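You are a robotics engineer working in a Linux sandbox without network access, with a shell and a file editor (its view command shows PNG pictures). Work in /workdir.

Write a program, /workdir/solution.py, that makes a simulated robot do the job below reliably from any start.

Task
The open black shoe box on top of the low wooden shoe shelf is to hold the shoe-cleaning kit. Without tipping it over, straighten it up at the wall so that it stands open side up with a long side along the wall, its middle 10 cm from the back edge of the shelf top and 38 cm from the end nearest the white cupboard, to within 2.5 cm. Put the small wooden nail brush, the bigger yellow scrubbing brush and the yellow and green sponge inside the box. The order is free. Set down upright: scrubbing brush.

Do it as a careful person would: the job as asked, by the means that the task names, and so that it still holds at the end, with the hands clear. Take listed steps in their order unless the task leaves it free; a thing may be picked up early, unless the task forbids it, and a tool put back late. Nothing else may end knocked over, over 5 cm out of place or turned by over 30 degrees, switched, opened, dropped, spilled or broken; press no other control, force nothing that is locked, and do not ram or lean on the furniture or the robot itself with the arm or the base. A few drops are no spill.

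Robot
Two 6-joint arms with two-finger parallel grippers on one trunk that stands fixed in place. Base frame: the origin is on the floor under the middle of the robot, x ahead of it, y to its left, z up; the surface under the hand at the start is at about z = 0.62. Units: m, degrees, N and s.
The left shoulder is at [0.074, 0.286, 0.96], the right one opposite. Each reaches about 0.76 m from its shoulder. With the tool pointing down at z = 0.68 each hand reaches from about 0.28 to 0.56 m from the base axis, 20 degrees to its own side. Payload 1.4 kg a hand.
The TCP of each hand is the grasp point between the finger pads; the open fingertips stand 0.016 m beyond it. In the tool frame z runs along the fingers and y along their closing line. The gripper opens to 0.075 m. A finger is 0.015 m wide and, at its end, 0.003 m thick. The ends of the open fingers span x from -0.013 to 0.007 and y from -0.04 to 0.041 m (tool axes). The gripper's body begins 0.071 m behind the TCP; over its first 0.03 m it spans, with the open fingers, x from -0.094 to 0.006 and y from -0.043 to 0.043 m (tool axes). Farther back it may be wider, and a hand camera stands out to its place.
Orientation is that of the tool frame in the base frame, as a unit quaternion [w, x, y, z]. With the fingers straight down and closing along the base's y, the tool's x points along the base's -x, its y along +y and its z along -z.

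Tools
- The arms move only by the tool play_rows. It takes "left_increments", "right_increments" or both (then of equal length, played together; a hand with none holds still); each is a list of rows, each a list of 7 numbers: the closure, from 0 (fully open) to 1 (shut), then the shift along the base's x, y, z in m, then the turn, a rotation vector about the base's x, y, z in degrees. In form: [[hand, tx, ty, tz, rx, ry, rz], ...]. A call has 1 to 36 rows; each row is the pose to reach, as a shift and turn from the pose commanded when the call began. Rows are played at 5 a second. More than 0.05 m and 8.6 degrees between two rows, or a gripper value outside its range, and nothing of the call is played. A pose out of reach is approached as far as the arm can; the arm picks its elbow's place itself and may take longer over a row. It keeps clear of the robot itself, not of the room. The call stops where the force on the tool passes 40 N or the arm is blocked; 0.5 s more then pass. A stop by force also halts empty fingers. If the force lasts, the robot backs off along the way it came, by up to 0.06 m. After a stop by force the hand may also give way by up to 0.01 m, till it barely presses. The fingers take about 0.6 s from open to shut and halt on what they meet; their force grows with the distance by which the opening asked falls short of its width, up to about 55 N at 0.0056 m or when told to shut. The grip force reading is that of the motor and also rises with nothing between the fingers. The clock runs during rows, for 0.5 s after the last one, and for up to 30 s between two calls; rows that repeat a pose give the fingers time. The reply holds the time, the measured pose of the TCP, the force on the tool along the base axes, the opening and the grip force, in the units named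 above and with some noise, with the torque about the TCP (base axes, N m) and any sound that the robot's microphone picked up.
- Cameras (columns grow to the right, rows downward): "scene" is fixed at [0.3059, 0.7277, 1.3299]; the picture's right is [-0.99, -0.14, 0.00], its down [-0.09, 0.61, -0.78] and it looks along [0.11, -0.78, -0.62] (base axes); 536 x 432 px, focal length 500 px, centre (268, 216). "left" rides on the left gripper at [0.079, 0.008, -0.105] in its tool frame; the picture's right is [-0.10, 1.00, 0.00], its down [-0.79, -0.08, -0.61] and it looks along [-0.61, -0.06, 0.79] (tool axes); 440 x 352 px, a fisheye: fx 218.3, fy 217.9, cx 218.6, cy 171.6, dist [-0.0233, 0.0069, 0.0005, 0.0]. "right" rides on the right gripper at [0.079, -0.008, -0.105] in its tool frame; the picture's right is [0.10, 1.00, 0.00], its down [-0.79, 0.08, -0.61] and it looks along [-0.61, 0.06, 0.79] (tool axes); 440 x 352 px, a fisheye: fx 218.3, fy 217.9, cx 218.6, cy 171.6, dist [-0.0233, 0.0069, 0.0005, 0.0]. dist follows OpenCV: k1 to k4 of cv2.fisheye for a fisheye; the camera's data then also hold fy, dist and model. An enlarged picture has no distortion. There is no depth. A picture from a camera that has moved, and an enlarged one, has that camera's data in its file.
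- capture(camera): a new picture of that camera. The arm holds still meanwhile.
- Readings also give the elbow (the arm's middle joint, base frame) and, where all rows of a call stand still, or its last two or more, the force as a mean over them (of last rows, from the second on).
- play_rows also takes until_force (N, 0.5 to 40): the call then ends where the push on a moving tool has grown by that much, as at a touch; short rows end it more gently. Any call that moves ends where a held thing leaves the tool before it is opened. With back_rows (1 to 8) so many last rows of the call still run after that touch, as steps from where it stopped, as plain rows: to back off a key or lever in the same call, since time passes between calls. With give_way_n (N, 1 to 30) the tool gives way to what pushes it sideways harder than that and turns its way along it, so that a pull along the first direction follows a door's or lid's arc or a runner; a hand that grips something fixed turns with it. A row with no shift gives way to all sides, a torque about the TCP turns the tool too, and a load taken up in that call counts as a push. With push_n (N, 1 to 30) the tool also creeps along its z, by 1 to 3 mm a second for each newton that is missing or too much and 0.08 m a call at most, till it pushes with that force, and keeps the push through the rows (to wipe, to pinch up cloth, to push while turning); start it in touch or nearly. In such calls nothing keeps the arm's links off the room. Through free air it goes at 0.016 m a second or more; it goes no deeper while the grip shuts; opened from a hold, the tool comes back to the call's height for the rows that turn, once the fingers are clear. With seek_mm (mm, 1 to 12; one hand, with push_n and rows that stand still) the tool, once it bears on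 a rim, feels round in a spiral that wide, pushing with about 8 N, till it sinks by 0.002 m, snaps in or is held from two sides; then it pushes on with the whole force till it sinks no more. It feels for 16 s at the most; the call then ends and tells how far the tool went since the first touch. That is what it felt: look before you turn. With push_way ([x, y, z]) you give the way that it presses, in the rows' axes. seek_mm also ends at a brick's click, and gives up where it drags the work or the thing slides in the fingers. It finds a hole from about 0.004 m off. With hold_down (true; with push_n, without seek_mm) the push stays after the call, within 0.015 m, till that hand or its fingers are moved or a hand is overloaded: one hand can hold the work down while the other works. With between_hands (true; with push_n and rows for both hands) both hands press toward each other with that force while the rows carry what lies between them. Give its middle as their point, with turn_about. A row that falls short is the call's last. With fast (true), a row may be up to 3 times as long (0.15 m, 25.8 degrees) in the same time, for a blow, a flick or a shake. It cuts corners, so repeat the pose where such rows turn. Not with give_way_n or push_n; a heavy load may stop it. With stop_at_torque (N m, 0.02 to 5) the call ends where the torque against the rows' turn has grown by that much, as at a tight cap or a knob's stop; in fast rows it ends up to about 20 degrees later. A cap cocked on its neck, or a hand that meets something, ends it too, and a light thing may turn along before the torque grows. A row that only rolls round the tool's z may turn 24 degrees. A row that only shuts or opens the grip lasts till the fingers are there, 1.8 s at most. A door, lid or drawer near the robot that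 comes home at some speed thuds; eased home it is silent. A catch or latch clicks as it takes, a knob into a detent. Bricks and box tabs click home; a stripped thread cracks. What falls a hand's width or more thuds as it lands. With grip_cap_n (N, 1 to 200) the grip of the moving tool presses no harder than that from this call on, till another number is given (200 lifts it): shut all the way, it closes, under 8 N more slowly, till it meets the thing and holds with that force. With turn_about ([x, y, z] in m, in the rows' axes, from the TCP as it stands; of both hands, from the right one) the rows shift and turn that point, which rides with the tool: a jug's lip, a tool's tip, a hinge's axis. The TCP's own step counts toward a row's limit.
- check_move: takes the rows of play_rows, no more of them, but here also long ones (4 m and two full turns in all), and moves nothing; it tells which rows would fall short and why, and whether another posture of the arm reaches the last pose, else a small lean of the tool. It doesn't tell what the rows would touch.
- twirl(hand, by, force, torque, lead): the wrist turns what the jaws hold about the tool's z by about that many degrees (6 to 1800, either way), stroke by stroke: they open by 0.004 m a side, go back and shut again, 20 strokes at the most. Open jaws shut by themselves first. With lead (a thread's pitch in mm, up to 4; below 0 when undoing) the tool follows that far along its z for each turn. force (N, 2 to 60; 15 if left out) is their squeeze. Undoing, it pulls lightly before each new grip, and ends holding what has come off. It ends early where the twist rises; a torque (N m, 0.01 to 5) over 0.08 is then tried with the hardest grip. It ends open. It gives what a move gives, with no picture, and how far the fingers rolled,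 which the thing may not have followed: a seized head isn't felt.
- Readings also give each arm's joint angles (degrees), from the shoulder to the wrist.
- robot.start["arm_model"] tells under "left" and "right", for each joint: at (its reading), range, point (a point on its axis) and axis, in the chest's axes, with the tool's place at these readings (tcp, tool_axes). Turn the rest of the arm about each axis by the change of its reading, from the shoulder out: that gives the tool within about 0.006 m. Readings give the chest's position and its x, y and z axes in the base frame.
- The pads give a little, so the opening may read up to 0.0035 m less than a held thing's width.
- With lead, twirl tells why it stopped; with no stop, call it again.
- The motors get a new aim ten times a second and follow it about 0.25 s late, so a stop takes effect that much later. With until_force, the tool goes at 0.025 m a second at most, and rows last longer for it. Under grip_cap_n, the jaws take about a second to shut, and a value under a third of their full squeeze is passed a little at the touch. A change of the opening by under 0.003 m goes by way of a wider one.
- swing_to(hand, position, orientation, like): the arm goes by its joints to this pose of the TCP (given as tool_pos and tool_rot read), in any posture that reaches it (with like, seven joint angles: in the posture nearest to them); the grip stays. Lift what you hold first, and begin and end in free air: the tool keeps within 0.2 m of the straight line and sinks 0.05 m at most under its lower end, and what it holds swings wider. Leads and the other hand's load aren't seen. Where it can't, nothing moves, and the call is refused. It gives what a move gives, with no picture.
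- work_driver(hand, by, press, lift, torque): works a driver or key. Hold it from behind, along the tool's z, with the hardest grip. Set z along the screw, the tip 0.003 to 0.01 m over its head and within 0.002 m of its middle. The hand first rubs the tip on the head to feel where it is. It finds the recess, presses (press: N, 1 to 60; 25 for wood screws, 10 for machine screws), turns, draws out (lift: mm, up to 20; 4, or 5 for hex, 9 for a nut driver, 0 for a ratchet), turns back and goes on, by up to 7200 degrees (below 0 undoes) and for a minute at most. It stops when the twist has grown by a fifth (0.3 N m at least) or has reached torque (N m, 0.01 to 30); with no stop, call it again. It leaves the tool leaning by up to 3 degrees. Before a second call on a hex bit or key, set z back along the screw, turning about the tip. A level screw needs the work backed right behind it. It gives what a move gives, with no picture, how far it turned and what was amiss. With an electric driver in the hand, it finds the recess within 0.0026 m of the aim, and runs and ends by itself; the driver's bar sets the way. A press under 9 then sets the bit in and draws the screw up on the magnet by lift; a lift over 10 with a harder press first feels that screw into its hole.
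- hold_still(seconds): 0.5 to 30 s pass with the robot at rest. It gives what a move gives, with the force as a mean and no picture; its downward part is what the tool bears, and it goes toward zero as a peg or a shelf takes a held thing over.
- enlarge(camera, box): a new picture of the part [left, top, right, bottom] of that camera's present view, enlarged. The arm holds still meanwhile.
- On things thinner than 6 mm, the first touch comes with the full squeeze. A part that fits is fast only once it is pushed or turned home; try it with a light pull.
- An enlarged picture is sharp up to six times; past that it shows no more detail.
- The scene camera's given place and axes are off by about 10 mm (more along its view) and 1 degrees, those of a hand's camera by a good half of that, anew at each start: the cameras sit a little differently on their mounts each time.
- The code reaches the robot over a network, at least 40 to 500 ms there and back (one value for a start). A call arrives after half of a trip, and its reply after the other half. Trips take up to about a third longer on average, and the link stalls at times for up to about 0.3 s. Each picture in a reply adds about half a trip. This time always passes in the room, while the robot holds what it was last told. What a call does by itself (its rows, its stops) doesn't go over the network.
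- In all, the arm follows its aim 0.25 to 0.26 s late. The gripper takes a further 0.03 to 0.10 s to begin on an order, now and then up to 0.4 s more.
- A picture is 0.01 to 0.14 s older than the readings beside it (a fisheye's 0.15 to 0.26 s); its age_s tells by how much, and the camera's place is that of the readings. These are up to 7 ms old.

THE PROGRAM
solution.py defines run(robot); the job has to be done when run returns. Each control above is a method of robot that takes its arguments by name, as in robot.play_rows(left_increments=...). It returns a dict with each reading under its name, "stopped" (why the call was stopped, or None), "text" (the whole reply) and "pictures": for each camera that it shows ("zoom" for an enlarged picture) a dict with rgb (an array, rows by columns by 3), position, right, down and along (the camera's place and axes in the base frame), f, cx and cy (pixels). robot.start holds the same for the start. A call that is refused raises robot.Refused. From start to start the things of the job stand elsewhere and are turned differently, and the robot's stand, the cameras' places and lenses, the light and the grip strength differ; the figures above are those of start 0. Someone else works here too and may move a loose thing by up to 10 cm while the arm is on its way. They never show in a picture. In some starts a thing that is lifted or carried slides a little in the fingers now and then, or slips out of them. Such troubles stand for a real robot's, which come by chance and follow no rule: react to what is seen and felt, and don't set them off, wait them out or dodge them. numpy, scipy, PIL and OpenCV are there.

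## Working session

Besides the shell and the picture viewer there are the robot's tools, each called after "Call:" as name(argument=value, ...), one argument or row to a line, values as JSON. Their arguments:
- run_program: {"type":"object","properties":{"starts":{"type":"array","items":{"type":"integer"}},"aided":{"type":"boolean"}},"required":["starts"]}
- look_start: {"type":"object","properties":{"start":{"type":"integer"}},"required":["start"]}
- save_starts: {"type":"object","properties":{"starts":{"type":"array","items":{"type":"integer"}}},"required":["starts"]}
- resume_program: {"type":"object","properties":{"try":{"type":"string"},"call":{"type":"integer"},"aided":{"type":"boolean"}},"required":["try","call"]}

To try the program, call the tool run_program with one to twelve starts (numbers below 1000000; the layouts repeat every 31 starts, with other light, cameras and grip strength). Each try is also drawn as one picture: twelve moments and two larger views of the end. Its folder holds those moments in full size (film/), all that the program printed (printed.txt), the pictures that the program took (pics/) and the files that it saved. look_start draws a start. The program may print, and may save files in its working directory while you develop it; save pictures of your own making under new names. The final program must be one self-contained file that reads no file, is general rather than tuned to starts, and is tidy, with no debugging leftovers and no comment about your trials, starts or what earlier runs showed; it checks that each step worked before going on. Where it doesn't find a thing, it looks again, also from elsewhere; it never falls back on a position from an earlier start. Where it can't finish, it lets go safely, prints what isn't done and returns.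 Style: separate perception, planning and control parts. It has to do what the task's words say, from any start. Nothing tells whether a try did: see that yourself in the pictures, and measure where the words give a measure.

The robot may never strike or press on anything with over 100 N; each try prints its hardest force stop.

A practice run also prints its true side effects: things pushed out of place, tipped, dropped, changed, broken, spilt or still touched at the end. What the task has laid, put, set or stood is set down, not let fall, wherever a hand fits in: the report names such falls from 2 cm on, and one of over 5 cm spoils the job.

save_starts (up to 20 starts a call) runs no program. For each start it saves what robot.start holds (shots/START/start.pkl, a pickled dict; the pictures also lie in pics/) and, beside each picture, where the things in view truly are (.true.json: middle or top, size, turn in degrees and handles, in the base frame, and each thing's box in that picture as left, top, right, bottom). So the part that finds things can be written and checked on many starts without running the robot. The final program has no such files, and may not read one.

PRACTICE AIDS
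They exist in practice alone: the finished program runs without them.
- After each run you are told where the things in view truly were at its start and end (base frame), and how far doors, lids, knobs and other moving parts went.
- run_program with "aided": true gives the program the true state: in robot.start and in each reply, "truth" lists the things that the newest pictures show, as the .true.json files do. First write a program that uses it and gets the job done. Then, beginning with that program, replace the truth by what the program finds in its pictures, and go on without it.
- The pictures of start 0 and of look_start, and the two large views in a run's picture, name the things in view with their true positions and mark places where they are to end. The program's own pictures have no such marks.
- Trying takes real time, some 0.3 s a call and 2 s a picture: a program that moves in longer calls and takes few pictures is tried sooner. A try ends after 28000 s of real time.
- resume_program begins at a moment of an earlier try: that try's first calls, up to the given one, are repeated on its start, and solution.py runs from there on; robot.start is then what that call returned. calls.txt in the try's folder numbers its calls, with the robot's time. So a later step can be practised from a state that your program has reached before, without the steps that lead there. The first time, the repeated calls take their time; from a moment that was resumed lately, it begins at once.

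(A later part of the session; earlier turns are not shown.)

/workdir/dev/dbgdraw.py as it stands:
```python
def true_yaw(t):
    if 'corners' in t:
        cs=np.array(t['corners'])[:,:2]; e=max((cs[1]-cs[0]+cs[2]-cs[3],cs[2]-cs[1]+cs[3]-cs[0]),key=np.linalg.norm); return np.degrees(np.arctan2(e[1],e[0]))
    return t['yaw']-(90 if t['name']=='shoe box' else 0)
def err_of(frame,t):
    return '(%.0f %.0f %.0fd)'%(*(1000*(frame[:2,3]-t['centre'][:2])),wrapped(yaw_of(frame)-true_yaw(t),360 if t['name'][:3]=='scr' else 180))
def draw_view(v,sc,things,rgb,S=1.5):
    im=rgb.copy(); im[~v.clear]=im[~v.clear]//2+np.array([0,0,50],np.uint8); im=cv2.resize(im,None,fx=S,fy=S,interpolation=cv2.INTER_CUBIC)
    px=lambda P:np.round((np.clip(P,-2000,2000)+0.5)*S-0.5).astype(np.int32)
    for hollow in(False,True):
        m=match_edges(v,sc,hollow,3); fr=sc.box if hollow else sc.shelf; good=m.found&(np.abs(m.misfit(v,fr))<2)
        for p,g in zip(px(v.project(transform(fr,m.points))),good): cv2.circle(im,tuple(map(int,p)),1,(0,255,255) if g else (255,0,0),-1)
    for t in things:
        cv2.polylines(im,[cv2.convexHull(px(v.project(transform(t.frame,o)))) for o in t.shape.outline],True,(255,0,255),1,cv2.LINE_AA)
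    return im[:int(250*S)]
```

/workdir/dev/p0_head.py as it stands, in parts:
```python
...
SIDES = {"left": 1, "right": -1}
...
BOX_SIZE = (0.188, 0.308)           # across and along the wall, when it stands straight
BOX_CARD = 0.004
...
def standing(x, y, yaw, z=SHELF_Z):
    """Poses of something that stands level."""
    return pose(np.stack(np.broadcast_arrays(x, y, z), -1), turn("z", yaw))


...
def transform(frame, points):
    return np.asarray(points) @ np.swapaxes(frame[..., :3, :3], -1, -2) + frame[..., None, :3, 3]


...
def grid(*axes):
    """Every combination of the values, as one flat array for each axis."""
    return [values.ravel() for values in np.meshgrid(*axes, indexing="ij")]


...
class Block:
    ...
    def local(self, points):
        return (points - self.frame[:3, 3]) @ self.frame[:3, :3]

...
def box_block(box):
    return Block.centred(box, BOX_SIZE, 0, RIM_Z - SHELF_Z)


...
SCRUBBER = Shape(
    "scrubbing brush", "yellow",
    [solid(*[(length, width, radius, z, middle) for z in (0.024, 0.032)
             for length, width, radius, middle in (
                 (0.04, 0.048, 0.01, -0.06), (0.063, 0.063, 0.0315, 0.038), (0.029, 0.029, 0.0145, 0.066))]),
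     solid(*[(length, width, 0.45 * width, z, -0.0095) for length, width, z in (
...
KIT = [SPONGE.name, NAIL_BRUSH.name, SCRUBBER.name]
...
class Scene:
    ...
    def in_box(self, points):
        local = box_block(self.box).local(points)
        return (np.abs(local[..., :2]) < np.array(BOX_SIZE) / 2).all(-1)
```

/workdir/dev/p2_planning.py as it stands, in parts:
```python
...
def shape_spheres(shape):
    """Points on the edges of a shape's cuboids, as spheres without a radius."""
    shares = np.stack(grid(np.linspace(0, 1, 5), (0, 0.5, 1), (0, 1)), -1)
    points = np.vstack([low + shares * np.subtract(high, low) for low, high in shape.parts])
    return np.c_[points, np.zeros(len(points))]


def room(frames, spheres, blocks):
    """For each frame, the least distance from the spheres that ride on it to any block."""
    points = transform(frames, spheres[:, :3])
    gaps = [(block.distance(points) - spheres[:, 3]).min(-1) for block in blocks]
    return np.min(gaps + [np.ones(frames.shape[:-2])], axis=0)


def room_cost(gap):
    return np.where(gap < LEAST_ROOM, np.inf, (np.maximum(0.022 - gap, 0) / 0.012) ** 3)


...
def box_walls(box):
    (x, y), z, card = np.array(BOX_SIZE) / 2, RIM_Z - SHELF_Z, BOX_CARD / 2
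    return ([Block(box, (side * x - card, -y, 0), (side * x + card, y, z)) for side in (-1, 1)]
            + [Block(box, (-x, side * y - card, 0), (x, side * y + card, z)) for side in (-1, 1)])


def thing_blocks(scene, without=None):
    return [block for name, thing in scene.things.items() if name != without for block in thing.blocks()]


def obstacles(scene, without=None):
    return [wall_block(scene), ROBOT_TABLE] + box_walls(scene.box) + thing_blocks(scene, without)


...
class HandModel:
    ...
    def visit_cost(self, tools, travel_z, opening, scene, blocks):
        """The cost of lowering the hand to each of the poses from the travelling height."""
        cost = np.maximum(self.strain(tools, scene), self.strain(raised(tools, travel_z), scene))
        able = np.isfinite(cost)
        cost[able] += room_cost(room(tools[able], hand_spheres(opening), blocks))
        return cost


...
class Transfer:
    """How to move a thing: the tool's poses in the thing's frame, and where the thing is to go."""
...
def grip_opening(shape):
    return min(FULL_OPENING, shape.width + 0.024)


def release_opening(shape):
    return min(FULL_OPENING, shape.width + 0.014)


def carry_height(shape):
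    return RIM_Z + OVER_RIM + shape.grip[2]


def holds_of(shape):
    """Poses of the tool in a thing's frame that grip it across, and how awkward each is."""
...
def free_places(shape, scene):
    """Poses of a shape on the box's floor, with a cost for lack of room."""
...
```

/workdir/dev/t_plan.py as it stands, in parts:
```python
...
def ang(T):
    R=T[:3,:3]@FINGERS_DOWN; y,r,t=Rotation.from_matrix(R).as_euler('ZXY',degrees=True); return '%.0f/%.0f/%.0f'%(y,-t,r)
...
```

```bash
cd /workdir; cat dev/p2_planning.py; cat dev/t_plan.py
```

```text
# ======================================================================================
# Planning
# ======================================================================================

FINGERS_DOWN = np.diag([-1.0, 1.0, -1.0])
ROBOT_TABLE = Block(pose(), (-0.3, -0.5, 0.84), (0.175, 0.5, 0.9))
WALL_GAP = 0.005                    # between the shelf's back edge and the wall
OVER_RIM = 0.04                     # room under what passes over the box
WALL_GRIP_DEPTH = 0.02              # of the TCP under the box's rim
WALL_GRIP_OPENING = 0.036
LEAST_ROOM = 0.003


def tool_rotation(yaw, tilt=0, roll=0):
    """Fingers down, tilted about their closing line away from the camera, rolled and turned."""
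    return turn("z", yaw) @ turn("x", roll) @ turn("y", np.negative(tilt)) @ FINGERS_DOWN


def raised(tool, z):
    """The tool's pose lifted to at least this height."""
    lifted = np.array(tool)
    lifted[..., 2, 3] = np.maximum(lifted[..., 2, 3], z)
    return lifted


def hand_spheres(opening):
    """Rows of x, y, z and radius in the tool frame that trace fingers, body, wrist and camera."""
    def line(start, end, count):
        return np.linspace(start, end, count)

    half = opening / 2
    finger = np.vstack([
        line((0.007, half + 0.003, 0.016, 0), (0.007, half + 0.023, -0.06, 0), 7),
        line((-0.013, half + 0.003, 0.016, 0), (-0.094, half + 0.018, -0.066, 0), 10),
        line((0.007, half + 0.023, -0.072, 0), (-0.094, half + 0.023, -0.072, 0), 8)])
    flank = line((-0.009, 0.028, -0.086, 0.016), (-0.079, 0.028, -0.086, 0.016), 3)
    one_side = np.vstack([finger, flank])
    return np.vstack([one_side, one_side * (1, -1, 1, 1),
                      line((-0.009, 0, -0.086, 0.016), (-0.079, 0, -0.086, 0.016), 2),
                      line((-0.044, 0, -0.12, 0.035), (-0.044, 0, -0.24, 0.045), 4),
                      line((-0.005, 0, -0.112, 0.009), (0.065, 0, -0.11, 0.009), 6),
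                      [(0.079, 0, -0.108, 0.019)]])


def shape_spheres(shape):
    """Points on the edges of a shape's cuboids, as spheres without a radius."""
    shares = np.stack(grid(np.linspace(0, 1, 5), (0, 0.5, 1), (0, 1)), -1)
    points = np.vstack([low + shares * np.subtract(high, low) for low, high in shape.parts])
    return np.c_[points, np.zeros(len(points))]


def room(frames, spheres, blocks):
    """For each frame, the least distance from the spheres that ride on it to any block."""
    points = transform(frames, spheres[:, :3])
    gaps = [(block.distance(points) - spheres[:, 3]).min(-1) for block in blocks]
    return np.min(gaps + [np.ones(frames.shape[:-2])], axis=0)


def room_cost(gap):
    return np.where(gap < LEAST_ROOM, np.inf, (np.maximum(0.022 - gap, 0) / 0.012) ** 3)


def wall_block(scene):
    return Block(scene.shelf, (SHELF_SIZE[0] / 2 + WALL_GAP, -2, -1), (1, 2, 2))


def box_walls(box):
    (x, y), z, card = np.array(BOX_SIZE) / 2, RIM_Z - SHELF_Z, BOX_CARD / 2
    return ([Block(box, (side * x - card, -y, 0), (side * x + card, y, z)) for side in (-1, 1)]
            + [Block(box, (-x, side * y - card, 0), (x, side * y + card, z)) for side in (-1, 1)])


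def thing_blocks(scene, without=None):
    return [block for name, thing in scene.things.items() if name != without for block in thing.blocks()]


def obstacles(scene, without=None):
    return [wall_block(scene), ROBOT_TABLE] + box_walls(scene.box) + thing_blocks(scene, without)


class Reach:
    """An arm's inverse kinematics, to tell how comfortably it takes a pose of the tool."""

    def __init__(self, model, chest):
        points = np.array(model["point"]) + chest
        self.base = points[0, :2]
        self.shoulder = np.array([np.linalg.norm(points[1, :2] - self.base), points[1, 2]])
        upper, fore = points[3] - points[1], points[4] - points[3]
        self.upper, self.fore = np.linalg.norm(upper), np.linalg.norm(fore)
        self.crank = model["at"][3] - np.degrees(np.arccos(unit(upper) @ unit(fore)))
        axis = np.array(model["axis"][5])
        wrist = points[5] + axis * (axis @ (points[6] - points[5]))
        self.last = np.linalg.norm(wrist - points[4])
        self.wrist = np.array(model["tool_axes"]) @ (wrist - chest - model["tcp"])
        self.limits = np.array(model["range"])

    def posture(self, tool):
        """The slack left to the arm's limits, as a length, and the place of the wrist's motor."""
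        wrist = transform(tool, [self.wrist])[..., 0, :]
        distance = np.linalg.norm(wrist[..., :2] - self.base, axis=-1)
        outward = unit((wrist - np.r_[self.base, 0]) * (1, 1, 0))
        fingers = tool[..., :3, 2]
        pitch = np.arctan2((fingers * outward).sum(-1), fingers[..., 2]) % (2 * np.pi)
        out = distance - self.shoulder[0] - self.last * np.sin(pitch)
        up = wrist[..., 2] - self.shoulder[1] - self.last * np.cos(pitch)
        span = np.hypot(out, up)
        bend = np.arccos(np.clip((span ** 2 - self.upper ** 2 - self.fore ** 2)
                                 / (2 * self.upper * self.fore), -1, 1))
        lean = np.arctan2(out, up) - np.arctan2(self.fore * np.sin(bend),
                                                self.upper + self.fore * np.cos(bend))
        wrist_pitch = np.degrees(pitch - lean - bend) - self.crank
        axis = np.sin(pitch)[..., None] * (0, 0, 1) - np.cos(pitch)[..., None] * outward
        wrist_roll = np.degrees(np.arccos(np.clip(-(axis * tool[..., :3, 0]).sum(-1), -1, 1)))
        degrees_left = np.min([self.limits[3, 1] - np.degrees(bend) - self.crank,
                               self.limits[4, 1] - np.abs(wrist_pitch),
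                               self.limits[6, 1] - wrist_roll], axis=0)
        slack = np.minimum(self.upper + self.fore - span - 0.008, 0.002 * (degrees_left - 4))
        return slack, wrist + 0.045 * axis


class HandModel:
    """What planning knows of a hand: its reach, and how far its readings are off."""

    MOTOR_RADIUS = 0.045

    def __init__(self, side, reach):
        self.side, self.reach, self.error = side, reach, np.zeros(6)

    def as_read(self, tool):
        return shifted(tool, -self.error[:3], -self.error[3:])

    def strain(self, tool, scene):
        """A cost that grows toward the end of the arm's reach and with its wrist near the wall."""
        slack, motor = self.reach.posture(self.as_read(tool))
        return (np.where(slack < 0, np.inf, (np.maximum(0.03 - slack, 0) / 0.022) ** 2)
                + room_cost(wall_block(scene).distance(motor) - self.MOTOR_RADIUS))

    def visit_cost(self, tools, travel_z, opening, scene, blocks):
        """The cost of lowering the hand to each of the poses from the travelling height."""
        cost = np.maximum(self.strain(tools, scene), self.strain(raised(tools, travel_z), scene))
        able = np.isfinite(cost)
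        cost[able] += room_cost(room(tools[able], hand_spheres(opening), blocks))
        return cost


# ---------------------------------------------------------------- putting a thing into the box

@dataclass
class Transfer:
    """How to move a thing: the tool's poses in the thing's frame, and where the thing is to go."""
    hand: HandModel
    name: str
    take: np.ndarray
    put: np.ndarray
    place: np.ndarray
    cost: float


def grip_opening(shape):
    return min(FULL_OPENING, shape.width + 0.024)


def release_opening(shape):
    return min(FULL_OPENING, shape.width + 0.014)


def carry_height(shape):
    return RIM_Z + OVER_RIM + shape.grip[2]


def holds_of(shape):
    """Poses of the tool in a thing's frame that grip it across, and how awkward each is."""
    yaw, tilt, roll = grid((0, 180), (-16, -8, 0, 8, 16, 24, 32, 40), (-18, -9, 0, 9, 18))
    holds = pose(shape.grip, tool_rotation(yaw, tilt, roll))
    lowest = transform(holds, hand_spheres(grip_opening(shape))[:, :3])[..., 2].min(-1)
    holds[:, 2, 3] += np.maximum(0.004 - lowest, 0)
    return holds, 0.3 * ((tilt - 6) / 25) ** 2 + (roll / 14) ** 2


def free_places(shape, scene):
    """Poses of a shape on the box's floor, with a cost for lack of room."""
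    x, y, yaw = grid(np.arange(-0.07, 0.071, 0.01), np.arange(-0.12, 0.121, 0.01), np.arange(0, 360, 15))
    places = scene.box @ standing(x, y, yaw, BOX_CARD)
    spheres = shape_spheres(shape)
    places = places[scene.in_box(transform(places, spheres[:, :3])).all(1)]
    cost = room_cost(room(places, spheres, box_walls(scene.box) + thing_blocks(scene, shape.name)))
    return places[np.isfinite(cost)], cost[np.isfinite(cost)]


def best_places(hand, shape, scene, holds, more_to_come):
    """For each hold the best place in the box and its cost.

    While more things are to come, a hand packs toward its own end of the box.
    """
    places, cost = free_places(shape, scene)
    if more_to_come:
        along = box_block(scene.box).local(transform(places, shape_spheres(shape)[:, :3]))[..., 1]
        cost = cost + 25 * (BOX_SIZE[1] / 2 - (SIDES[hand.side] * along).min(1) - shape.width)
    order = np.argsort(cost)
    blocks = obstacles(scene, shape.name)
    chosen, costs = np.zeros_like(holds), np.full(len(holds), np.inf)
    for k, hold in enumerate(holds):
        for part in np.array_split(order, 1 + len(order) // 150):
            if len(part) == 0 or cost[part[0]] > costs[k]:
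                break
            total = cost[part] + hand.visit_cost(places[part] @ hold, carry_height(shape),
                                                 release_opening(shape), scene, blocks)
            if total.min() < costs[k]:
                chosen[k], costs[k] = places[part[total.argmin()]], total.min()
    return chosen, costs


def plan_transfer(hands, scene, name, more_to_come):
    """The best way to put a thing into the box; its cost is infinite if there is none.

    A flat thing may be put down with the hand leaning a little differently than it took it.
    """
    thing = scene.things[name]
    shape = thing.shape
    holds, awkward = holds_of(shape)
    cosines = (np.einsum("aij,bij->ab", holds[:, :3, :3], holds[:, :3, :3]) - 1) / 2
    slant = np.degrees(np.arccos(np.clip(cosines, -1, 1)))
    slant_cost = np.where(slant > (1 if name == SCRUBBER.name else 19), np.inf, (slant / 12) ** 2)
    best = Transfer(None, name, None, None, None, np.inf)
    for hand in hands:
        taking = awkward + hand.visit_cost(thing.frame @ holds, carry_height(shape),
                                           grip_opening(shape), scene, obstacles(scene, name))
        pairs = taking[:, None] + slant_cost
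        puts = np.flatnonzero(pairs.min(0) < min(best.cost, taking.min() + 4))
        places, putting = best_places(hand, shape, scene, holds[puts], more_to_come)
        for put, place, cost in zip(puts, places, putting + pairs.min(0)[puts]):
            if cost < best.cost:
                best = Transfer(hand, name, holds[pairs[:, put].argmin()], holds[put], place, cost)
    return best


# ---------------------------------------------------------------- sliding the box

@dataclass
class Slide:
    """How to slide the box: the tool's pose in the box's frame, and the box's way."""
    hand: HandModel
    hold: np.ndarray
    path: np.ndarray
    cost: float


def box_path(scene, target):
    """Poses of the box on its way to the target; it turns early, before it nears the wall."""
    share = np.linspace(0, 1, 11)
    change = difference(scene.box, target)
    return standing(scene.box[0, 3] + share ** 1.5 * change[0], scene.box[1, 3] + share * change[1],
                    yaw_of(scene.box) + np.minimum(share / 0.7, 1) * change[5])


def with_box_at(scene, box):
    """The scene after the box has been slid to this pose with all that is in it."""
    motion = box @ np.linalg.inv(scene.box)
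    return Scene(scene.shelf, box, {
        name: replace(thing, frame=motion @ thing.frame) if scene.in_box(thing.position) else thing
        for name, thing in scene.things.items()})


def plan_slide(hands, scene, target):
    """The best grip on the box's front wall or an end wall to slide it to the target."""
    half_x, half_y = np.array(BOX_SIZE) / 2
    spots = ([(-half_x, y, yaw) for y in (-0.08, -0.04, 0, 0.04, 0.08) for yaw in (-90, 90)]
             + [(x, side * half_y, 0) for x in (-0.05, 0) for side in (-1, 1)])
    spot, tilt = grid(np.arange(len(spots)), (-10, 0, 10, 20, 30, 40))
    x, y, yaw = np.array(spots)[spot].T
    holds = pose(np.c_[x, y, np.full(len(x), RIM_Z - SHELF_Z - WALL_GRIP_DEPTH)], tool_rotation(yaw, tilt))
    awkward = 0.5 * ((tilt - 15) / 20) ** 2 + 40 * (np.hypot(x, y) - half_x)
    path = box_path(scene, target)
    spheres = hand_spheres(WALL_GRIP_OPENING)
    for box in path[[0, -1]]:
        blocks = [wall_block(scene), ROBOT_TABLE] + thing_blocks(with_box_at(scene, box))
        awkward = awkward + room_cost(room(box @ holds, spheres, blocks))
    tools = path[:, None] @ holds
    tools = np.concatenate([tools, raised(tools[[0, -1]], RIM_Z + OVER_RIM + 0.02)])
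    costs = np.array([awkward + hand.strain(tools, scene).max(0) for hand in hands])
    hand, hold = np.unravel_index(costs.argmin(), costs.shape)
    return Slide(hands[hand], holds[hold], path, costs.min())


def loading_poses(scene):
    """Straight poses, away from the wall, to which the box can slide without touching anything."""
    loose = [thing for thing in scene.things.values() if not scene.in_box(thing.position)]

    def gap(box):
        return min([room(thing.frame, shape_spheres(thing.shape), [box_block(box)]) for thing in loose] + [1])

    here = shelf_block(scene.shelf).local(scene.box[:3, 3])
    x, y = grid((-0.05, 0.0), np.clip(here[1] + np.array([-0.08, -0.04, 0, 0.04, 0.08]), -0.19, 0.19))
    needed = min(0.015, gap(scene.box) - 0.003)
    return [target for target in scene.shelf @ standing(x, y, 0, 0)
            if min(gap(box) for box in box_path(scene, target)) > needed]


# ---------------------------------------------------------------- ways through the air

def blend(start, end, shares):
    """Poses between two of the tool; its heading never passes through the backward direction."""
    headings = [np.degrees(np.arctan2(-tool[0, 1], tool[1, 1])) for tool in (start, end)]
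    first, last = (Rotation.from_matrix(turn("z", -heading) @ tool[:3, :3])
                   for heading, tool in zip(headings, (start, end)))
    shares = np.asarray(shares, float)
    leans = Rotation.from_rotvec(shares[:, None] * (last * first.inv()).as_rotvec()) * first
    return pose(start[:3, 3] + shares[:, None] * (end[:3, 3] - start[:3, 3]),
                turn("z", np.interp(shares, (0, 1), headings)) @ leans.as_matrix())


def plan_route(hand, scene, start, end, opening, travel_z=RIM_Z + OVER_RIM + 0.02):
    """Waypoints to the end: straight where that is free, else up, over and down.

    The way over bends back toward the shoulder where the wall or the arm's reach asks for it.
    """
    shares = np.linspace(0, 1, 13)
    spheres, blocks = hand_spheres(opening), obstacles(scene)
    straight = blend(start, end, shares)
    gaps = room(straight, spheres, blocks)
    if (gaps.min() >= max(0.008, min(0.03, gaps[0] - 0.002, gaps[-1] - 0.002))
            and np.isfinite(hand.strain(straight[1:-1], scene)).all()):
        return list(straight[1:])
    over = blend(raised(start, travel_z), raised(end, travel_z), shares)
    back = unit(np.r_[hand.reach.base - over[6, :2, 3], 0]) * np.sin(np.pi * shares)[:, None]
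    ways = [shifted(over, bend * back) for bend in (0, 0.02, 0.04, 0.07, 0.1, -0.03, -0.06)]
    costs = [np.minimum(hand.strain(way, scene) + room_cost(room(way, spheres, blocks)), 100).sum()
             for way in ways]
    return list(ways[np.argmin(costs)]) + [end]


def watch_pose(scene, side):
    """Where a hand waits over its end of the shelf, with the whole top in its camera's view."""
    return scene.shelf @ pose((-0.115, 0.31 * SIDES[side], 0.34), tool_rotation(0, 8))


def viewing_pose(hand, scene, point, wanted):
    """The reachable pose nearest to the wanted one, drawn back and tilted so as to keep the point in view."""
    back = unit(np.r_[hand.reach.base - wanted[:2, 3], 0])
    for steps in range(12):
        axis = np.cross((0, 0, 1), back) * 4 * steps
        tool = pose(point) @ shifted(pose(), (0, 0, 0), axis) @ pose(-point) @ wanted
        tool = raised(tool, wanted[2, 3])
        if hand.strain(tool, scene) < 2:
            return tool
    return None


import sys,pickle,time,glob,json
exec(open('p0_head.py').read()+open('p1_perception.py').read()+open('p2_planning.py').read()+open('dbgdraw.py').read())
from common import load
np.set_printoptions(precision=3,suppress=True,linewidth=200)
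def ang(T):
    R=T[:3,:3]@FINGERS_DOWN; y,r,t=Rotation.from_matrix(R).as_euler('ZXY',degrees=True); return '%.0f/%.0f/%.0f'%(y,-t,r)
def mk(s):
    d,th=load(s); hands=[HandModel(h,Reach(d['arm_model'][h],np.array(d['chest position']))) for h in SIDES]
    sc=Scene(pose(th['shoe shelf top']['top']),standing(*th['shoe box']['centre'][:2],15))
    for sh in(SPONGE,NAIL_BRUSH,SCRUBBER): sc.things[sh.name]=Thing(sh,standing(*th[sh.name]['centre'][:2],true_yaw(th[sh.name])))
    if 'neutral polish lid' in th: sc.things[TIN.name]=Thing(TIN,standing(*th['neutral polish lid']['centre'][:2],0))
    return hands,sc
if __name__=='__main__':
  for s in range(20):
    hands,sc=mk(s); msg=f'{s} box {sc.box[:2,3]}'; t0=time.time()
    for n in KIT:
        p=plan_transfer(hands,sc,n,n!=KIT[-1])
        if p.hand is None: msg+=f' | {n[:3]} NONE'; continue
        loc=np.linalg.inv(sc.box)@p.place
        msg+=f' | {n[:3]} {p.hand.side[0]} {p.cost:.1f} {ang(sc.things[n].frame@p.take)}>{ang(loc@p.put)} ({100*loc[0,3]:.0f},{100*loc[1,3]:.0f}) g{1000*room(p.place,shape_spheres(sc.things[n].shape),obstacles(sc,n)):.0f},{1000*room(p.place@p.put,hand_spheres(release_opening(sc.things[n].shape)),obstacles(sc,n)):.0f}'
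        sc.things[n].frame=p.place
    sl=plan_slide(hands,sc,sc.goal()); print(msg,f'| slide {sl.hand.side[0]} {sl.cost:.1f} {ang(sl.hold)} {sl.hold[1,3]:.2f} t={time.time()-t0:.1f}')
```

```bash
cd /workdir; cat dev/collect.py; cat dev/dbgdraw.py; cat dev/common.py; cat dev/t_perc.py; nproc; cd dev; time python t_plan.py
```

```text
import numpy as np, pickle
from scipy.spatial.transform import Rotation as Rot
DOWN=Rot.from_quat([0,0,1,0],scalar_first=True)
def ori(yaw,tilt=0,roll=0):
    return Rot.from_euler('z',yaw,degrees=True)*Rot.from_euler('x',roll,degrees=True)*Rot.from_euler('y',-tilt,degrees=True)*DOWN
def run(robot):
    log=[]
    T={t['name']:t for t in robot.start['truth']}
    cmd={h:(np.array(robot.start[h+'_tool_pos']),Rot.from_quat(robot.start[h+'_tool_rot'],scalar_first=True)) for h in('left','right')}
    def go(tag,g=0,**t):
        n=1
        for h,(p,R) in t.items():
            n=max(n,np.linalg.norm(np.array(p)-cmd[h][0])/0.03,np.degrees((R*cmd[h][1].inv()).magnitude())/7)
        n=int(np.ceil(n)); kw={}
        for h,(p,R) in t.items():
            d=np.array(p)-cmd[h][0]; r=(R*cmd[h][1].inv()).as_rotvec(degrees=True)
            kw[h+'_increments']=[[g,*(d*s),*(r*s)] for s in list(np.arange(1,n+1)/n)+[1,1]]
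            cmd[h]=(np.array(p),R)
        o=robot.play_rows(**kw)
        if tag: log.append((tag,o,{h:robot.capture(camera=h) for h in t}))
    go('cal',left=((0.38,0.27,0.98),ori(0,35)),right=((0.38,-0.3,0.98),ori(0,35)))
    go('half',0.6,**cmd)
    go('survey',left=((0.35,0.2,0.96),ori(0,0)),right=((0.35,-0.28,0.96),ori(0,0)))
    b=T['scrubbing brush']; n=T['nail brush']; s=T['sponge']
    w=lambda a:np.clip((a+90)%180-90,-60,60)
    tl=lambda t: 20 if t['centre'][0]>0.46 else 5
    go('near',left=((*b['centre'][:2],0.80),ori(w(b['yaw']),tl(b))),right=((*n['centre'][:2],0.78),ori(w(n['yaw']),tl(n))))
    go(None,right=((*s['centre'][:2],0.78),ori(0,tl(s))))
    go('near2',left=((*b['centre'][:2],0.755),ori(w(b['yaw']),tl(b))),right=((*s['centre'][:2],0.71),ori(0,tl(s))))
    pickle.dump(log,open('log.pkl','wb'))
def true_yaw(t):
    if 'corners' in t:
        cs=np.array(t['corners'])[:,:2]; e=max((cs[1]-cs[0]+cs[2]-cs[3],cs[2]-cs[1]+cs[3]-cs[0]),key=np.linalg.norm); return np.degrees(np.arctan2(e[1],e[0]))
    return t['yaw']-(90 if t['name']=='shoe box' else 0)
def err_of(frame,t):
    return '(%.0f %.0f %.0fd)'%(*(1000*(frame[:2,3]-t['centre'][:2])),wrapped(yaw_of(frame)-true_yaw(t),360 if t['name'][:3]=='scr' else 180))
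def draw_view(v,sc,things,rgb,S=1.5):
    im=rgb.copy(); im[~v.clear]=im[~v.clear]//2+np.array([0,0,50],np.uint8); im=cv2.resize(im,None,fx=S,fy=S,interpolation=cv2.INTER_CUBIC)
    px=lambda P:np.round((np.clip(P,-2000,2000)+0.5)*S-0.5).astype(np.int32)
    for hollow in(False,True):
        m=match_edges(v,sc,hollow,3); fr=sc.box if hollow else sc.shelf; good=m.found&(np.abs(m.misfit(v,fr))<2)
        for p,g in zip(px(v.project(transform(fr,m.points))),good): cv2.circle(im,tuple(map(int,p)),1,(0,255,255) if g else (255,0,0),-1)
    for t in things:
        cv2.polylines(im,[cv2.convexHull(px(v.project(transform(t.frame,o)))) for o in t.shape.outline],True,(255,0,255),1,cv2.LINE_AA)
    return im[:int(250*S)]
import json,pickle,numpy as np,cv2
from scipy.spatial.transform import Rotation as Rot
def load(s):
    d=pickle.load(open(f'/workdir/shots/{s}/start.pkl','rb'))
    th={}
    for c in ['scene','left','right']:
        for t in json.load(open(f'/workdir/shots/{s}/pics/000_{c}.true.json'))['things']:
            if t['name']=='shoe box' and 'top' in t: continue
            th[t['name']]=t
    if s==14: th['shoe shelf top']={'top':[0.525,-0.05,0.62]}
    return d,th
def proj(p,X):
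    R=np.array([p['right'],p['down'],p['along']]); c=(np.asarray(X,float)-p['position'])@R.T
    if p.get('model')=='fisheye':
        r=np.hypot(c[...,0],c[...,1]); th=np.arctan2(r,c[...,2]); k=p['dist']
        td=th*(1+k[0]*th**2+k[1]*th**4+k[2]*th**6+k[3]*th**8); s=td/np.maximum(r,1e-9)
        return np.stack([p['f']*c[...,0]*s+p['cx'],p['fy']*c[...,1]*s+p['cy']],-1)
    return np.stack([p['f']*c[...,0]/c[...,2]+p['cx'],p['f']*c[...,1]/c[...,2]+p['cy']],-1)
def rect(c,size,yaw,z):
    a=np.radians(yaw);u=np.array([np.cos(a),np.sin(a)]);v=np.array([-u[1],u[0]])
    return np.array([[*(np.array(c[:2])+i*size[0]/2*u+j*size[1]/2*v),z] for i,j in [(1,1),(-1,1),(-1,-1),(1,-1)]])
def drawseg(im,p,A,B,S,col):
    P=proj(p,np.linspace(A,B,20)); cv2.polylines(im,[np.round(((P+0.5)*S-0.5)*16).astype(np.int32)],False,col,1,cv2.LINE_AA,4)
def drawrect(im,p,Q,S,col):
    for i in range(4): drawseg(im,p,Q[i],Q[(i+1)%4],S,col)
import sys,pickle,time,glob
exec(open('p0_head.py').read()+open('p1_perception.py').read())
np.set_printoptions(precision=1,suppress=True,linewidth=200)
def reading(o,h): return pose(o[h+'_tool_pos'],Rotation.from_quat(o[h+'_tool_rot'],scalar_first=True).as_matrix())
exec(open('dbgdraw.py').read())
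ims=[]
for s in map(int,sys.argv[1:]):
    L={t:(o,c) for t,o,c in pickle.load(open(f'../runs/004_start{s}/log.pkl','rb'))}
    def truth(tag):
        T={}
        for tg in ('survey',tag):
            for h in SIDES:
                for t in L[tg][1][h]['truth']:
                    if not(t['name']=='shoe box' and 'top' in t): T[t['name']]=t
        return T
    o,c=L['cal']; cams={h:HandCamera(c[h]['pictures'][h],reading(o,h)) for h in SIDES}
    msg=f'--- {s} '
    for h in SIDES:
        cam=cams[h]; o2,c2=L['half']; light=(cv2.GaussianBlur(c2[h]['pictures'][h]['rgb'].astype(np.float32),(0,0),0.7)/cam.white).mean(2)
        F=cam.FINGERTIPS.copy(); F[:,1]-=np.array([-1,1])*(o[h+'_grip_width']-o2[h+'_grip_width'])/2; P=cam.project(cam.mount,F)
        try: e=(np.array([cam._find_tip(light,p) for p in P])-P).ravel()
        except NotSeen: e='x'
        msg+=f'mount {1000*cam.mount[:3,3]} halftips {e} '
    o,c=L['survey']; views={h:View(cams[h],c[h]['pictures'][h]['rgb'],reading(o,h),np.zeros(6)) for h in SIDES}
    t0=time.time(); sc=locate_shelf(list(views.values())); T=truth('survey'); off=sc.shelf[:3,3]-T['shoe shelf top']['top']
    print(s,' shelf',1000*off[:2])
    fix=pose(T['shoe shelf top']['top'])@np.linalg.inv(sc.shelf)
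    for tag in('survey','near','near2'):
        o,c=L[tag]; T=truth(tag); views={h:View(cams[h],c[h]['pictures'][h]['rgb'],reading(o,h),views[h].error) for h in SIDES}
        ok=track(list(views.values()),sc); msg=f'  {tag} {ok} {np.round(edge_agreement(list(views.values()),sc,True),2).tolist()} box {err_of(fix@sc.box,T["shoe box"])}'
        for h,names in(('left',[SCRUBBER.name]),('right',[SPONGE.name,NAIL_BRUSH.name])):
            th=find_things(views[h],sc,names)
            for n in names: msg+=f' | {n[:3]} '+(f'{th[n].score:.2f} {err_of(fix@th[n].frame,T[n])}' if n in th else 'MISSING')
            if h=='right' and tag=='survey': msg+=f' tin {th[TIN.name].score:.2f}' if TIN.name in th else ' no tin'
            ims.append(draw_view(views[h],sc,th.values(),c[h]['pictures'][h]['rgb']))
        print(msg)
ims=ims[:12]
cv2.imwrite('/workdir/view/m.png',np.vstack([np.hstack(ims[i:i+3]) for i in range(0,len(ims),3)])[...,::-1])
2
0 box [ 0.413 -0.026] | spo r 1.6 -61/-16/0>90/-16/0 (0,-9) g15,21 | nai r 4.8 -22/-8/0>45/-8/0 (-3,-0) g14,15 | scr l 0.8 -36/8/0>-0/8/0 (-0,9) g11,23 | slide r 0.0 90/10/0 0.00 t=2.7
1 box [0.462 0.088] | spo r 2.8 -63/-8/-9>90/-8/-18 (1,-9) g15,14 | nai l 3.2 -3/32/0>60/32/0 (2,8) g22,16 | scr l 3.2 -0/-0/-9>-90/-0/-9 (-5,4) g7,12 | slide l 0.4 -90/20/0 -0.04 t=6.2
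2 box [ 0.36  -0.023] | spo r 2.0 36/32/0>-75/32/0 (1,-8) g18,18 | nai r 5.6 -0/-8/9>-0/-8/9 (-3,2) g14,12 | scr l 1.3 10/32/0>-0/32/0 (-0,8) g11,15 | slide l 0.0 -90/10/0 0.00 t=3.2
3 box [ 0.457 -0.001] | spo r 1.7 53/-16/0>90/-16/0 (-1,-9) g15,21 | nai r 4.8 -10/8/0>90/8/0 (-2,2) g15,24 | scr l 1.2 17/8/9>-90/8/9 (4,6) g11,21 | slide r 0.0 90/10/0 0.00 t=5.1
4 box [ 0.425 -0.044] | spo r 1.7 16/-16/0>90/-16/0 (1,-9) g15,21 | nai r 5.8 -9/-8/9>-0/-8/9 (-3,1) g14,12 | scr l 0.8 -19/16/0>-0/16/0 (0,8) g11,25 | slide r 0.0 90/10/0 0.00 t=2.5
5 box [ 0.389 -0.022] | spo r 1.6 -89/-16/0>90/-16/0 (1,-9) g15,21 | nai r 4.6 -106/-8/0>45/-8/0 (-3,-0) g16,15 | scr l 0.8 -0/8/0>-0/8/0 (-0,9) g11,23 | slide l 0.0 -90/20/0 0.00 t=5.1
6 box [0.514 0.067] | spo r 3.5 -61/32/9>-75/32/18 (1,-7) g28,17 | nai r 7.2 -22/-0/9>-75/-0/18 (-1,4) g17,15 | scr l 3.7 -25/16/9>-75/16/9 (4,6) g4,17 | slide r 0.1 90/20/0 0.00 t=4.2
7 box [0.431 0.063] | spo r 2.2 -8/-16/-9>90/-16/-9 (0,-9) g15,21 | nai l 4.3 -6/32/-9>60/32/-9 (3,7) g23,18 | scr l 1.9 -0/-0/-9>-90/-0/-9 (-5,6) g11,12 | slide r 0.4 90/10/0 -0.04 t=4.2
8 box [ 0.458 -0.025] | spo r 1.6 -89/-16/0>90/-16/0 (-1,-9) g15,21 | nai r 5.3 10/16/9>90/16/9 (-3,2) g15,23 | scr l 0.8 2/16/0>-90/16/0 (3,6) g11,23 | slide r 0.0 90/10/0 0.00 t=3.5
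9 box [0.481 0.054] | spo r 2.6 46/-8/-9>90/-8/-18 (1,-8) g25,16 | nai r 6.2 -58/-8/9>-75/-8/9 (-2,4) g23,16 | scr l 2.3 -17/8/9>-90/8/9 (5,6) g10,11 | slide r 0.1 90/20/0 0.00 t=4.1
10 box [0.533 0.037] | spo r 3.3 77/32/9>-75/32/18 (1,-7) g28,17 | nai r 6.8 31/40/0>75/40/0 (-2,4) g17,12 | scr NONE | slide r 0.0 90/20/0 0.00 t=4.5
11 box [ 0.418 -0.036] | spo r 1.6 -51/-16/0>90/-16/0 (0,-9) g15,21 | nai r 5.0 -0/-8/9>-0/-8/9 (-3,1) g14,12 | scr l 0.9 -2/16/0>-0/16/0 (-0,8) g11,25 | slide r 0.0 90/10/0 0.00 t=3.0
12 box [0.497 0.091] | spo r 3.6 -77/40/9>-60/40/18 (2,-7) g21,16 | nai l 3.2 -4/40/0>60/40/0 (1,8) g22,17 | scr NONE | slide r 0.1 90/20/0 0.00 t=5.4
13 box [0.443 0.08 ] | spo r 2.5 16/-8/-9>90/-8/-9 (0,-9) g15,13 | nai l 3.6 -113/16/9>60/24/9 (-0,8) g22,13 | scr NONE | slide l 0.0 -90/10/0 0.00 t=5.5
14 box [0.543 0.05 ] | spo r 3.8 -38/40/9>-60/40/18 (2,-7) g21,16 | nai r 6.7 65/40/-9>75/40/-9 (-1,4) g17,15 | scr l 4.6 0/24/9>-90/24/9 (5,6) g4,11 | slide r 0.0 90/20/0 0.00 t=4.1
15 box [0.433 0.008] | spo r 2.0 -52/32/0>-75/32/0 (1,-8) g18,18 | nai l 4.3 -40/40/-9>45/40/0 (3,9) g16,11 | scr l 1.5 5/8/0>-0/8/0 (0,1) g8,26 | slide r 0.1 90/10/0 0.00 t=6.6
16 box [ 0.444 -0.008] | spo r 1.6 -56/-16/0>90/-16/0 (-1,-9) g15,21 | nai r 4.9 -98/-8/0>120/-8/0 (3,-0) g14,21 | scr l 0.8 13/8/0>-0/8/0 (-0,9) g11,23 | slide r 0.0 90/10/0 0.00 t=5.2
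17 box [0.41  0.018] | spo r 1.6 -96/-16/0>90/-16/0 (-1,-9) g15,21 | nai r 4.6 -57/-8/0>135/-8/0 (3,-0) g16,15 | scr l 0.8 2/8/0>-0/8/0 (0,9) g11,23 | slide l 0.0 -90/10/0 0.00 t=6.4
18 box [0.476 0.011] | spo r 2.1 -59/32/0>-75/32/0 (0,-8) g18,18 | nai l 3.3 -43/40/0>45/40/0 (3,9) g16,11 | scr l 2.6 5/16/0>-0/16/0 (0,1) g6,25 | slide r 0.5 90/20/0 -0.04 t=6.2
19 box [0.502 0.007] | spo r 2.4 -16/-8/-9>90/-8/-9 (-0,-9) g15,13 | nai r 5.2 -51/32/0>90/32/0 (-2,2) g15,23 | scr l 1.2 6/16/9>-90/16/9 (4,6) g11,21 | slide r 0.0 90/10/0 0.00 t=3.5
real	1m32.091s
user	1m30.758s
sys	0m1.238s
```

View /workdir/start0/pics/000_scene.png

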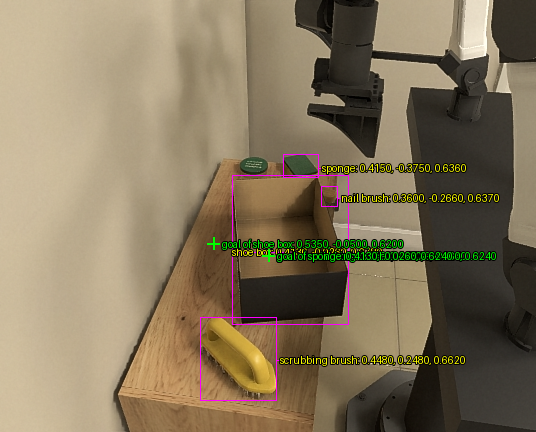

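```bash
cd /workdir/dev; python t_perc.py 6
```

```text
6  shelf [ 1.  -1.9]
  survey True [0.95, 0.67] box (-1 0 -0d) | scr 0.94 (-0 -0 -0d) | spo 1.00 (0 0 1d) | nai 1.00 (-0 1 0d) tin 1.00
  near True [0.94, 0.56] box (1 0 0d) | scr 0.94 (1 -1 -1d) | spo 1.00 (1 0 -0d) | nai 1.00 (1 -0 -0d)
  near2 True [0.89, 0.62] box (1 1 0d) | scr 0.93 (1 -0 -1d) | spo 0.98 (-1 0 -0d) | nai 0.71 (-0 -1 1d)
```

View /workdir/view/m.png

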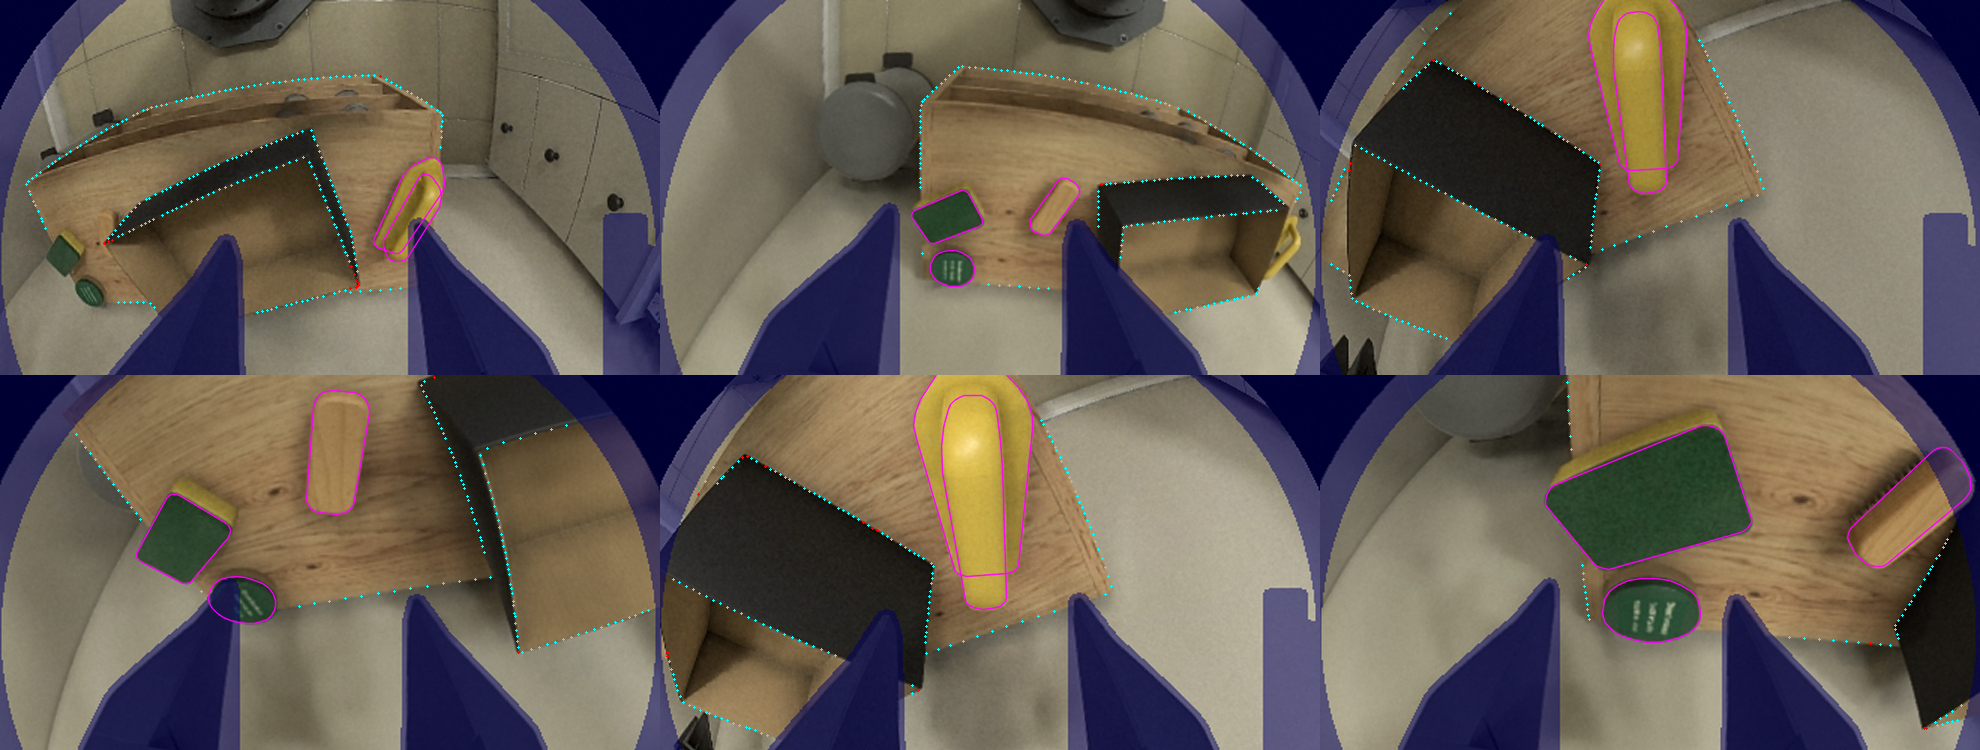

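```bash
cd /workdir/dev; python - <<'E'
s=open('p2_planning.py').read()
a=s.index('def free_places'); b=s.index('# ---------------------------------------------------------------- sliding the box')
s=s[:a]+'''def free_places(shape, scene, reserved):
    """Poses of a shape on the box's floor, with a cost for lack of room."""
    x, y, yaw = grid(np.arange(-0.07, 0.071, 0.007), np.arange(-0.12, 0.121, 0.008), np.arange(0, 360, 15))
    places = scene.box @ standing(x, y, yaw, BOX_CARD)
    spheres = shape_spheres(shape)
    places = places[scene.in_box(transform(places, spheres[:, :3])).all(1)]
    blocks = box_walls(scene.box) + thing_blocks(scene, shape.name) + reserved
    cost = room_cost(room(places, spheres, blocks))
    return places[np.isfinite(cost)], cost[np.isfinite(cost)]


def packing_cost(hand, shape, scene, places):
    """A cost for the length of box that a thing takes up, counted from the hand's own end."""
    along = box_block(scene.box).local(transform(places, shape_spheres(shape)[:, :3]))[..., 1]
    return 8 * (BOX_SIZE[1] / 2 - (SIDES[hand.side] * along).min(1) - 0.08)


def best_places(hand, shape, scene, holds, places, cost):
    """For each hold the best of the places, and its cost with that of taking the hand there."""
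    order = np.argsort(cost)
    blocks = obstacles(scene, shape.name)
    chosen, costs = np.zeros_like(holds), np.full(len(holds), np.inf)
    for k, hold in enumerate(holds):
        for part in np.array_split(order, 1 + len(order) // 150):
            if len(part) == 0 or cost[part[0]] > min(costs[k], costs.min() + 2):
                break
            total = cost[part] + hand.visit_cost(places[part] @ hold, carry_height(shape),
                                                 release_opening(shape), scene, blocks)
            if total.min() < costs[k]:
                chosen[k], costs[k] = places[part[total.argmin()]], total.min()
    return chosen, costs


def plan_transfer(hands, scene, name, reserved, packed):
    """The best way to put a thing into the box; its cost is infinite if there is none.

    A flat thing may be put down with the hand leaning a little differently than it took it.
    """
    thing = scene.things[name]
    shape = thing.shape
    holds, awkward = holds_of(shape)
    cosines = (np.einsum("aij,bij->ab", holds[:, :3, :3], holds[:, :3, :3]) - 1) / 2
    slant = np.degrees(np.arccos(np.clip(cosines, -1, 1)))
    slant_cost = np.where(slant > (1 if name == SCRUBBER.name else 19), np.inf, (slant / 12) ** 2)
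    free, crowding = free_places(shape, scene, reserved)
    best = Transfer(None, name, None, None, None, np.inf)
    for hand in hands:
        taking = awkward + hand.visit_cost(thing.frame @ holds, carry_height(shape),
                                           grip_opening(shape), scene, obstacles(scene, name))
        pairs = taking[:, None] + slant_cost
        puts = np.flatnonzero(pairs.min(0) < min(best.cost, taking.min() + 3))
        puts = puts[np.argsort(pairs.min(0)[puts])]
        places, putting = best_places(hand, shape, scene, holds[puts], free,
                                      crowding + packed * packing_cost(hand, shape, scene, free))
        for put, place, cost in zip(puts, places, putting + pairs.min(0)[puts]):
            if cost < best.cost:
                best = Transfer(hand, name, holds[pairs[:, put].argmin()], holds[put], place, cost)
    return best


def plan_packing(hands, scene, names):
    """Transfers that put the named things into the box in this order.

    The bulkier things get their places first, toward the box's ends.
    """
    by_bulk = sorted(names, key=lambda name: -np.prod(np.ptp(shape_spheres(scene.things[name].shape)[:, :3], axis=0)))
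    plans = {}
    for name in by_bulk:
        then, reserved = replace(scene, things=dict(scene.things)), []
        for other, plan in plans.items():
            if plan.hand is None:
                continue
            placed = replace(scene.things[other], frame=plan.place)
            if names.index(other) < names.index(name):
                then.things[other] = placed
            else:
                reserved += placed.blocks()
        plans[name] = plan_transfer(hands, then, name, reserved, packed=name != by_bulk[-1])
    return [plans[name] for name in names]


'''+s[b:]
open('p2_planning.py','w').write(s)
s=open('t_plan.py').read()
s=s.replace("""    for n in KIT:
        p=plan_transfer(hands,sc,n,n!=KIT[-1])
""","""    for p in plan_packing(hands,sc,KIT):
        n=p.name
""").replace("({100*loc[0,3]:.0f},{100*loc[1,3]:.0f})","({100*loc[0,3]:.0f},{100*loc[1,3]:.0f})").replace("f'| slide {sl.hand.side[0]} {sl.cost:.1f} {ang(sl.hold)} {sl.hold[1,3]:.2f} t=","f'| t=")
open('t_plan.py','w').write(s)
E
python t_plan.py
```

```text
0 box [ 0.413 -0.026] | spo r 0.6 -61/-16/0>90/-16/0 (-1,-8) g25,25 | nai r 4.5 -22/-16/-9>90/-16/-18 (5,0) g6,11 | scr l 0.7 -36/8/0>45/8/0 (-1,6) g7,26 | t=3.1
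1 box [0.462 0.088] | spo r 1.4 -63/32/9>-60/32/9 (1,-6) g27,18 | nai NONE | scr l 0.7 -0/8/0>-135/8/0 (-1,6) g19,23 | t=5.3
2 box [ 0.36  -0.023] | spo r 0.7 36/24/0>-75/24/0 (0,-6) g34,19 | nai r 2.5 -0/-8/9>-0/-8/0 (-3,3) g17,10 | scr l 1.4 10/32/0>-0/32/0 (0,10) g11,15 | t=3.4
3 box [ 0.457 -0.001] | spo r 0.6 53/-8/0>105/-8/0 (1,-6) g34,20 | nai r 6.0 -10/8/9>90/8/18 (-6,-9) g12,3 | scr l 0.7 17/8/0>45/8/0 (-1,6) g18,27 | t=4.2
4 box [ 0.425 -0.044] | spo r 0.6 16/-8/0>105/-8/0 (1,-6) g34,20 | nai r 6.3 -9/8/18>90/8/18 (-6,-9) g12,3 | scr l 0.7 -19/16/0>-135/16/0 (-1,6) g18,27 | t=2.8
5 box [ 0.389 -0.022] | spo r 0.6 -89/-16/0>90/-16/0 (1,-8) g25,24 | nai r 5.0 74/40/-9>45/40/-9 (4,2) g4,13 | scr l 0.7 -0/8/0>-135/8/0 (-1,6) g8,23 | t=4.9
6 box [0.514 0.067] | spo r 2.1 -61/40/9>-60/40/18 (2,-6) g20,20 | nai NONE | scr l 0.7 -25/8/0>45/8/0 (-1,6) g19,27 | t=2.9
7 box [0.431 0.063] | spo r 0.9 -8/32/-0>-60/32/0 (1,-7) g23,17 | nai r 5.2 -6/32/-9>45/32/-18 (4,2) g4,14 | scr l 0.7 -0/8/0>-135/8/0 (-1,6) g8,23 | t=3.1
8 box [ 0.458 -0.025] | spo r 0.6 -89/-16/0>90/-16/0 (-1,-8) g25,25 | nai r 5.3 10/32/0>60/32/-9 (4,2) g8,7 | scr l 0.7 2/8/0>45/8/0 (-1,6) g9,27 | t=4.0
9 box [0.481 0.054] | spo r 1.3 46/32/9>-60/32/9 (1,-6) g27,18 | nai NONE | scr l 0.7 -17/16/0>-135/16/0 (-1,6) g19,27 | t=3.2
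10 box [0.533 0.037] | spo r 2.4 77/16/9>-90/16/18 (1,-6) g41,16 | nai r 11.8 31/-0/18>-45/-8/18 (-4,2) g3,4 | scr l 0.7 7/16/0>-45/16/0 (-1,6) g4,24 | t=4.0
11 box [ 0.418 -0.036] | spo r 0.6 -51/-16/0>90/-16/0 (-1,-8) g25,25 | nai r 5.4 -0/32/0>60/32/-9 (4,2) g8,7 | scr l 0.8 -2/16/0>-135/16/0 (-1,6) g9,27 | t=3.0
12 box [0.497 0.091] | spo r 2.2 -77/40/9>-60/40/18 (2,-6) g20,20 | nai l 8.1 -4/40/0>-105/40/-9 (-6,-10) g4,3 | scr l 0.7 -15/8/0>-135/8/0 (-1,6) g19,23 | t=3.6
13 box [0.443 0.08 ] | spo r 1.3 16/-8/-9>90/-8/-9 (-1,-9) g17,13 | nai r 2.9 67/40/0>45/40/-9 (4,2) g11,13 | scr l 0.7 11/8/0>45/8/0 (-1,6) g9,27 | t=3.7
14 box [0.543 0.05 ] | spo r 2.9 -38/8/-9>90/8/-18 (0,-9) g17,8 | nai r 9.1 65/8/9>-45/-0/18 (-3,2) g11,4 | scr l 0.8 -0/16/0>-45/16/0 (1,6) g9,27 | t=3.5
15 box [0.433 0.008] | spo r 0.7 -52/24/0>-75/24/0 (0,-6) g34,19 | nai r 5.9 -40/0/-9>90/-0/-18 (6,0) g9,4 | scr l 0.7 5/8/0>45/8/0 (-1,6) g13,27 | t=3.7
16 box [ 0.444 -0.008] | spo r 0.6 -56/-16/0>90/-16/0 (-1,-8) g25,25 | nai r 3.3 82/32/-9>60/32/-18 (4,2) g8,15 | scr l 0.7 13/8/0>45/8/0 (-1,6) g9,27 | t=4.1
17 box [0.41  0.018] | spo r 0.6 -96/-16/0>90/-16/0 (-1,-8) g25,25 | nai r 3.3 -57/32/-9>60/32/-18 (4,2) g8,15 | scr l 0.7 2/8/0>-135/8/0 (-1,6) g9,23 | t=5.4
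18 box [0.476 0.011] | spo r 0.9 -59/32/0>-60/32/0 (1,-7) g23,17 | nai r 5.2 -43/32/-9>45/32/-18 (4,2) g4,14 | scr l 0.7 5/8/0>-135/8/0 (-1,6) g8,23 | t=3.9
19 box [0.502 0.007] | spo r 1.1 -16/32/0>-60/32/0 (1,-7) g23,17 | nai r 5.2 -51/32/-9>45/32/-18 (4,2) g4,14 | scr l 0.7 6/8/0>45/8/0 (-1,6) g8,27 | t=3.2
```

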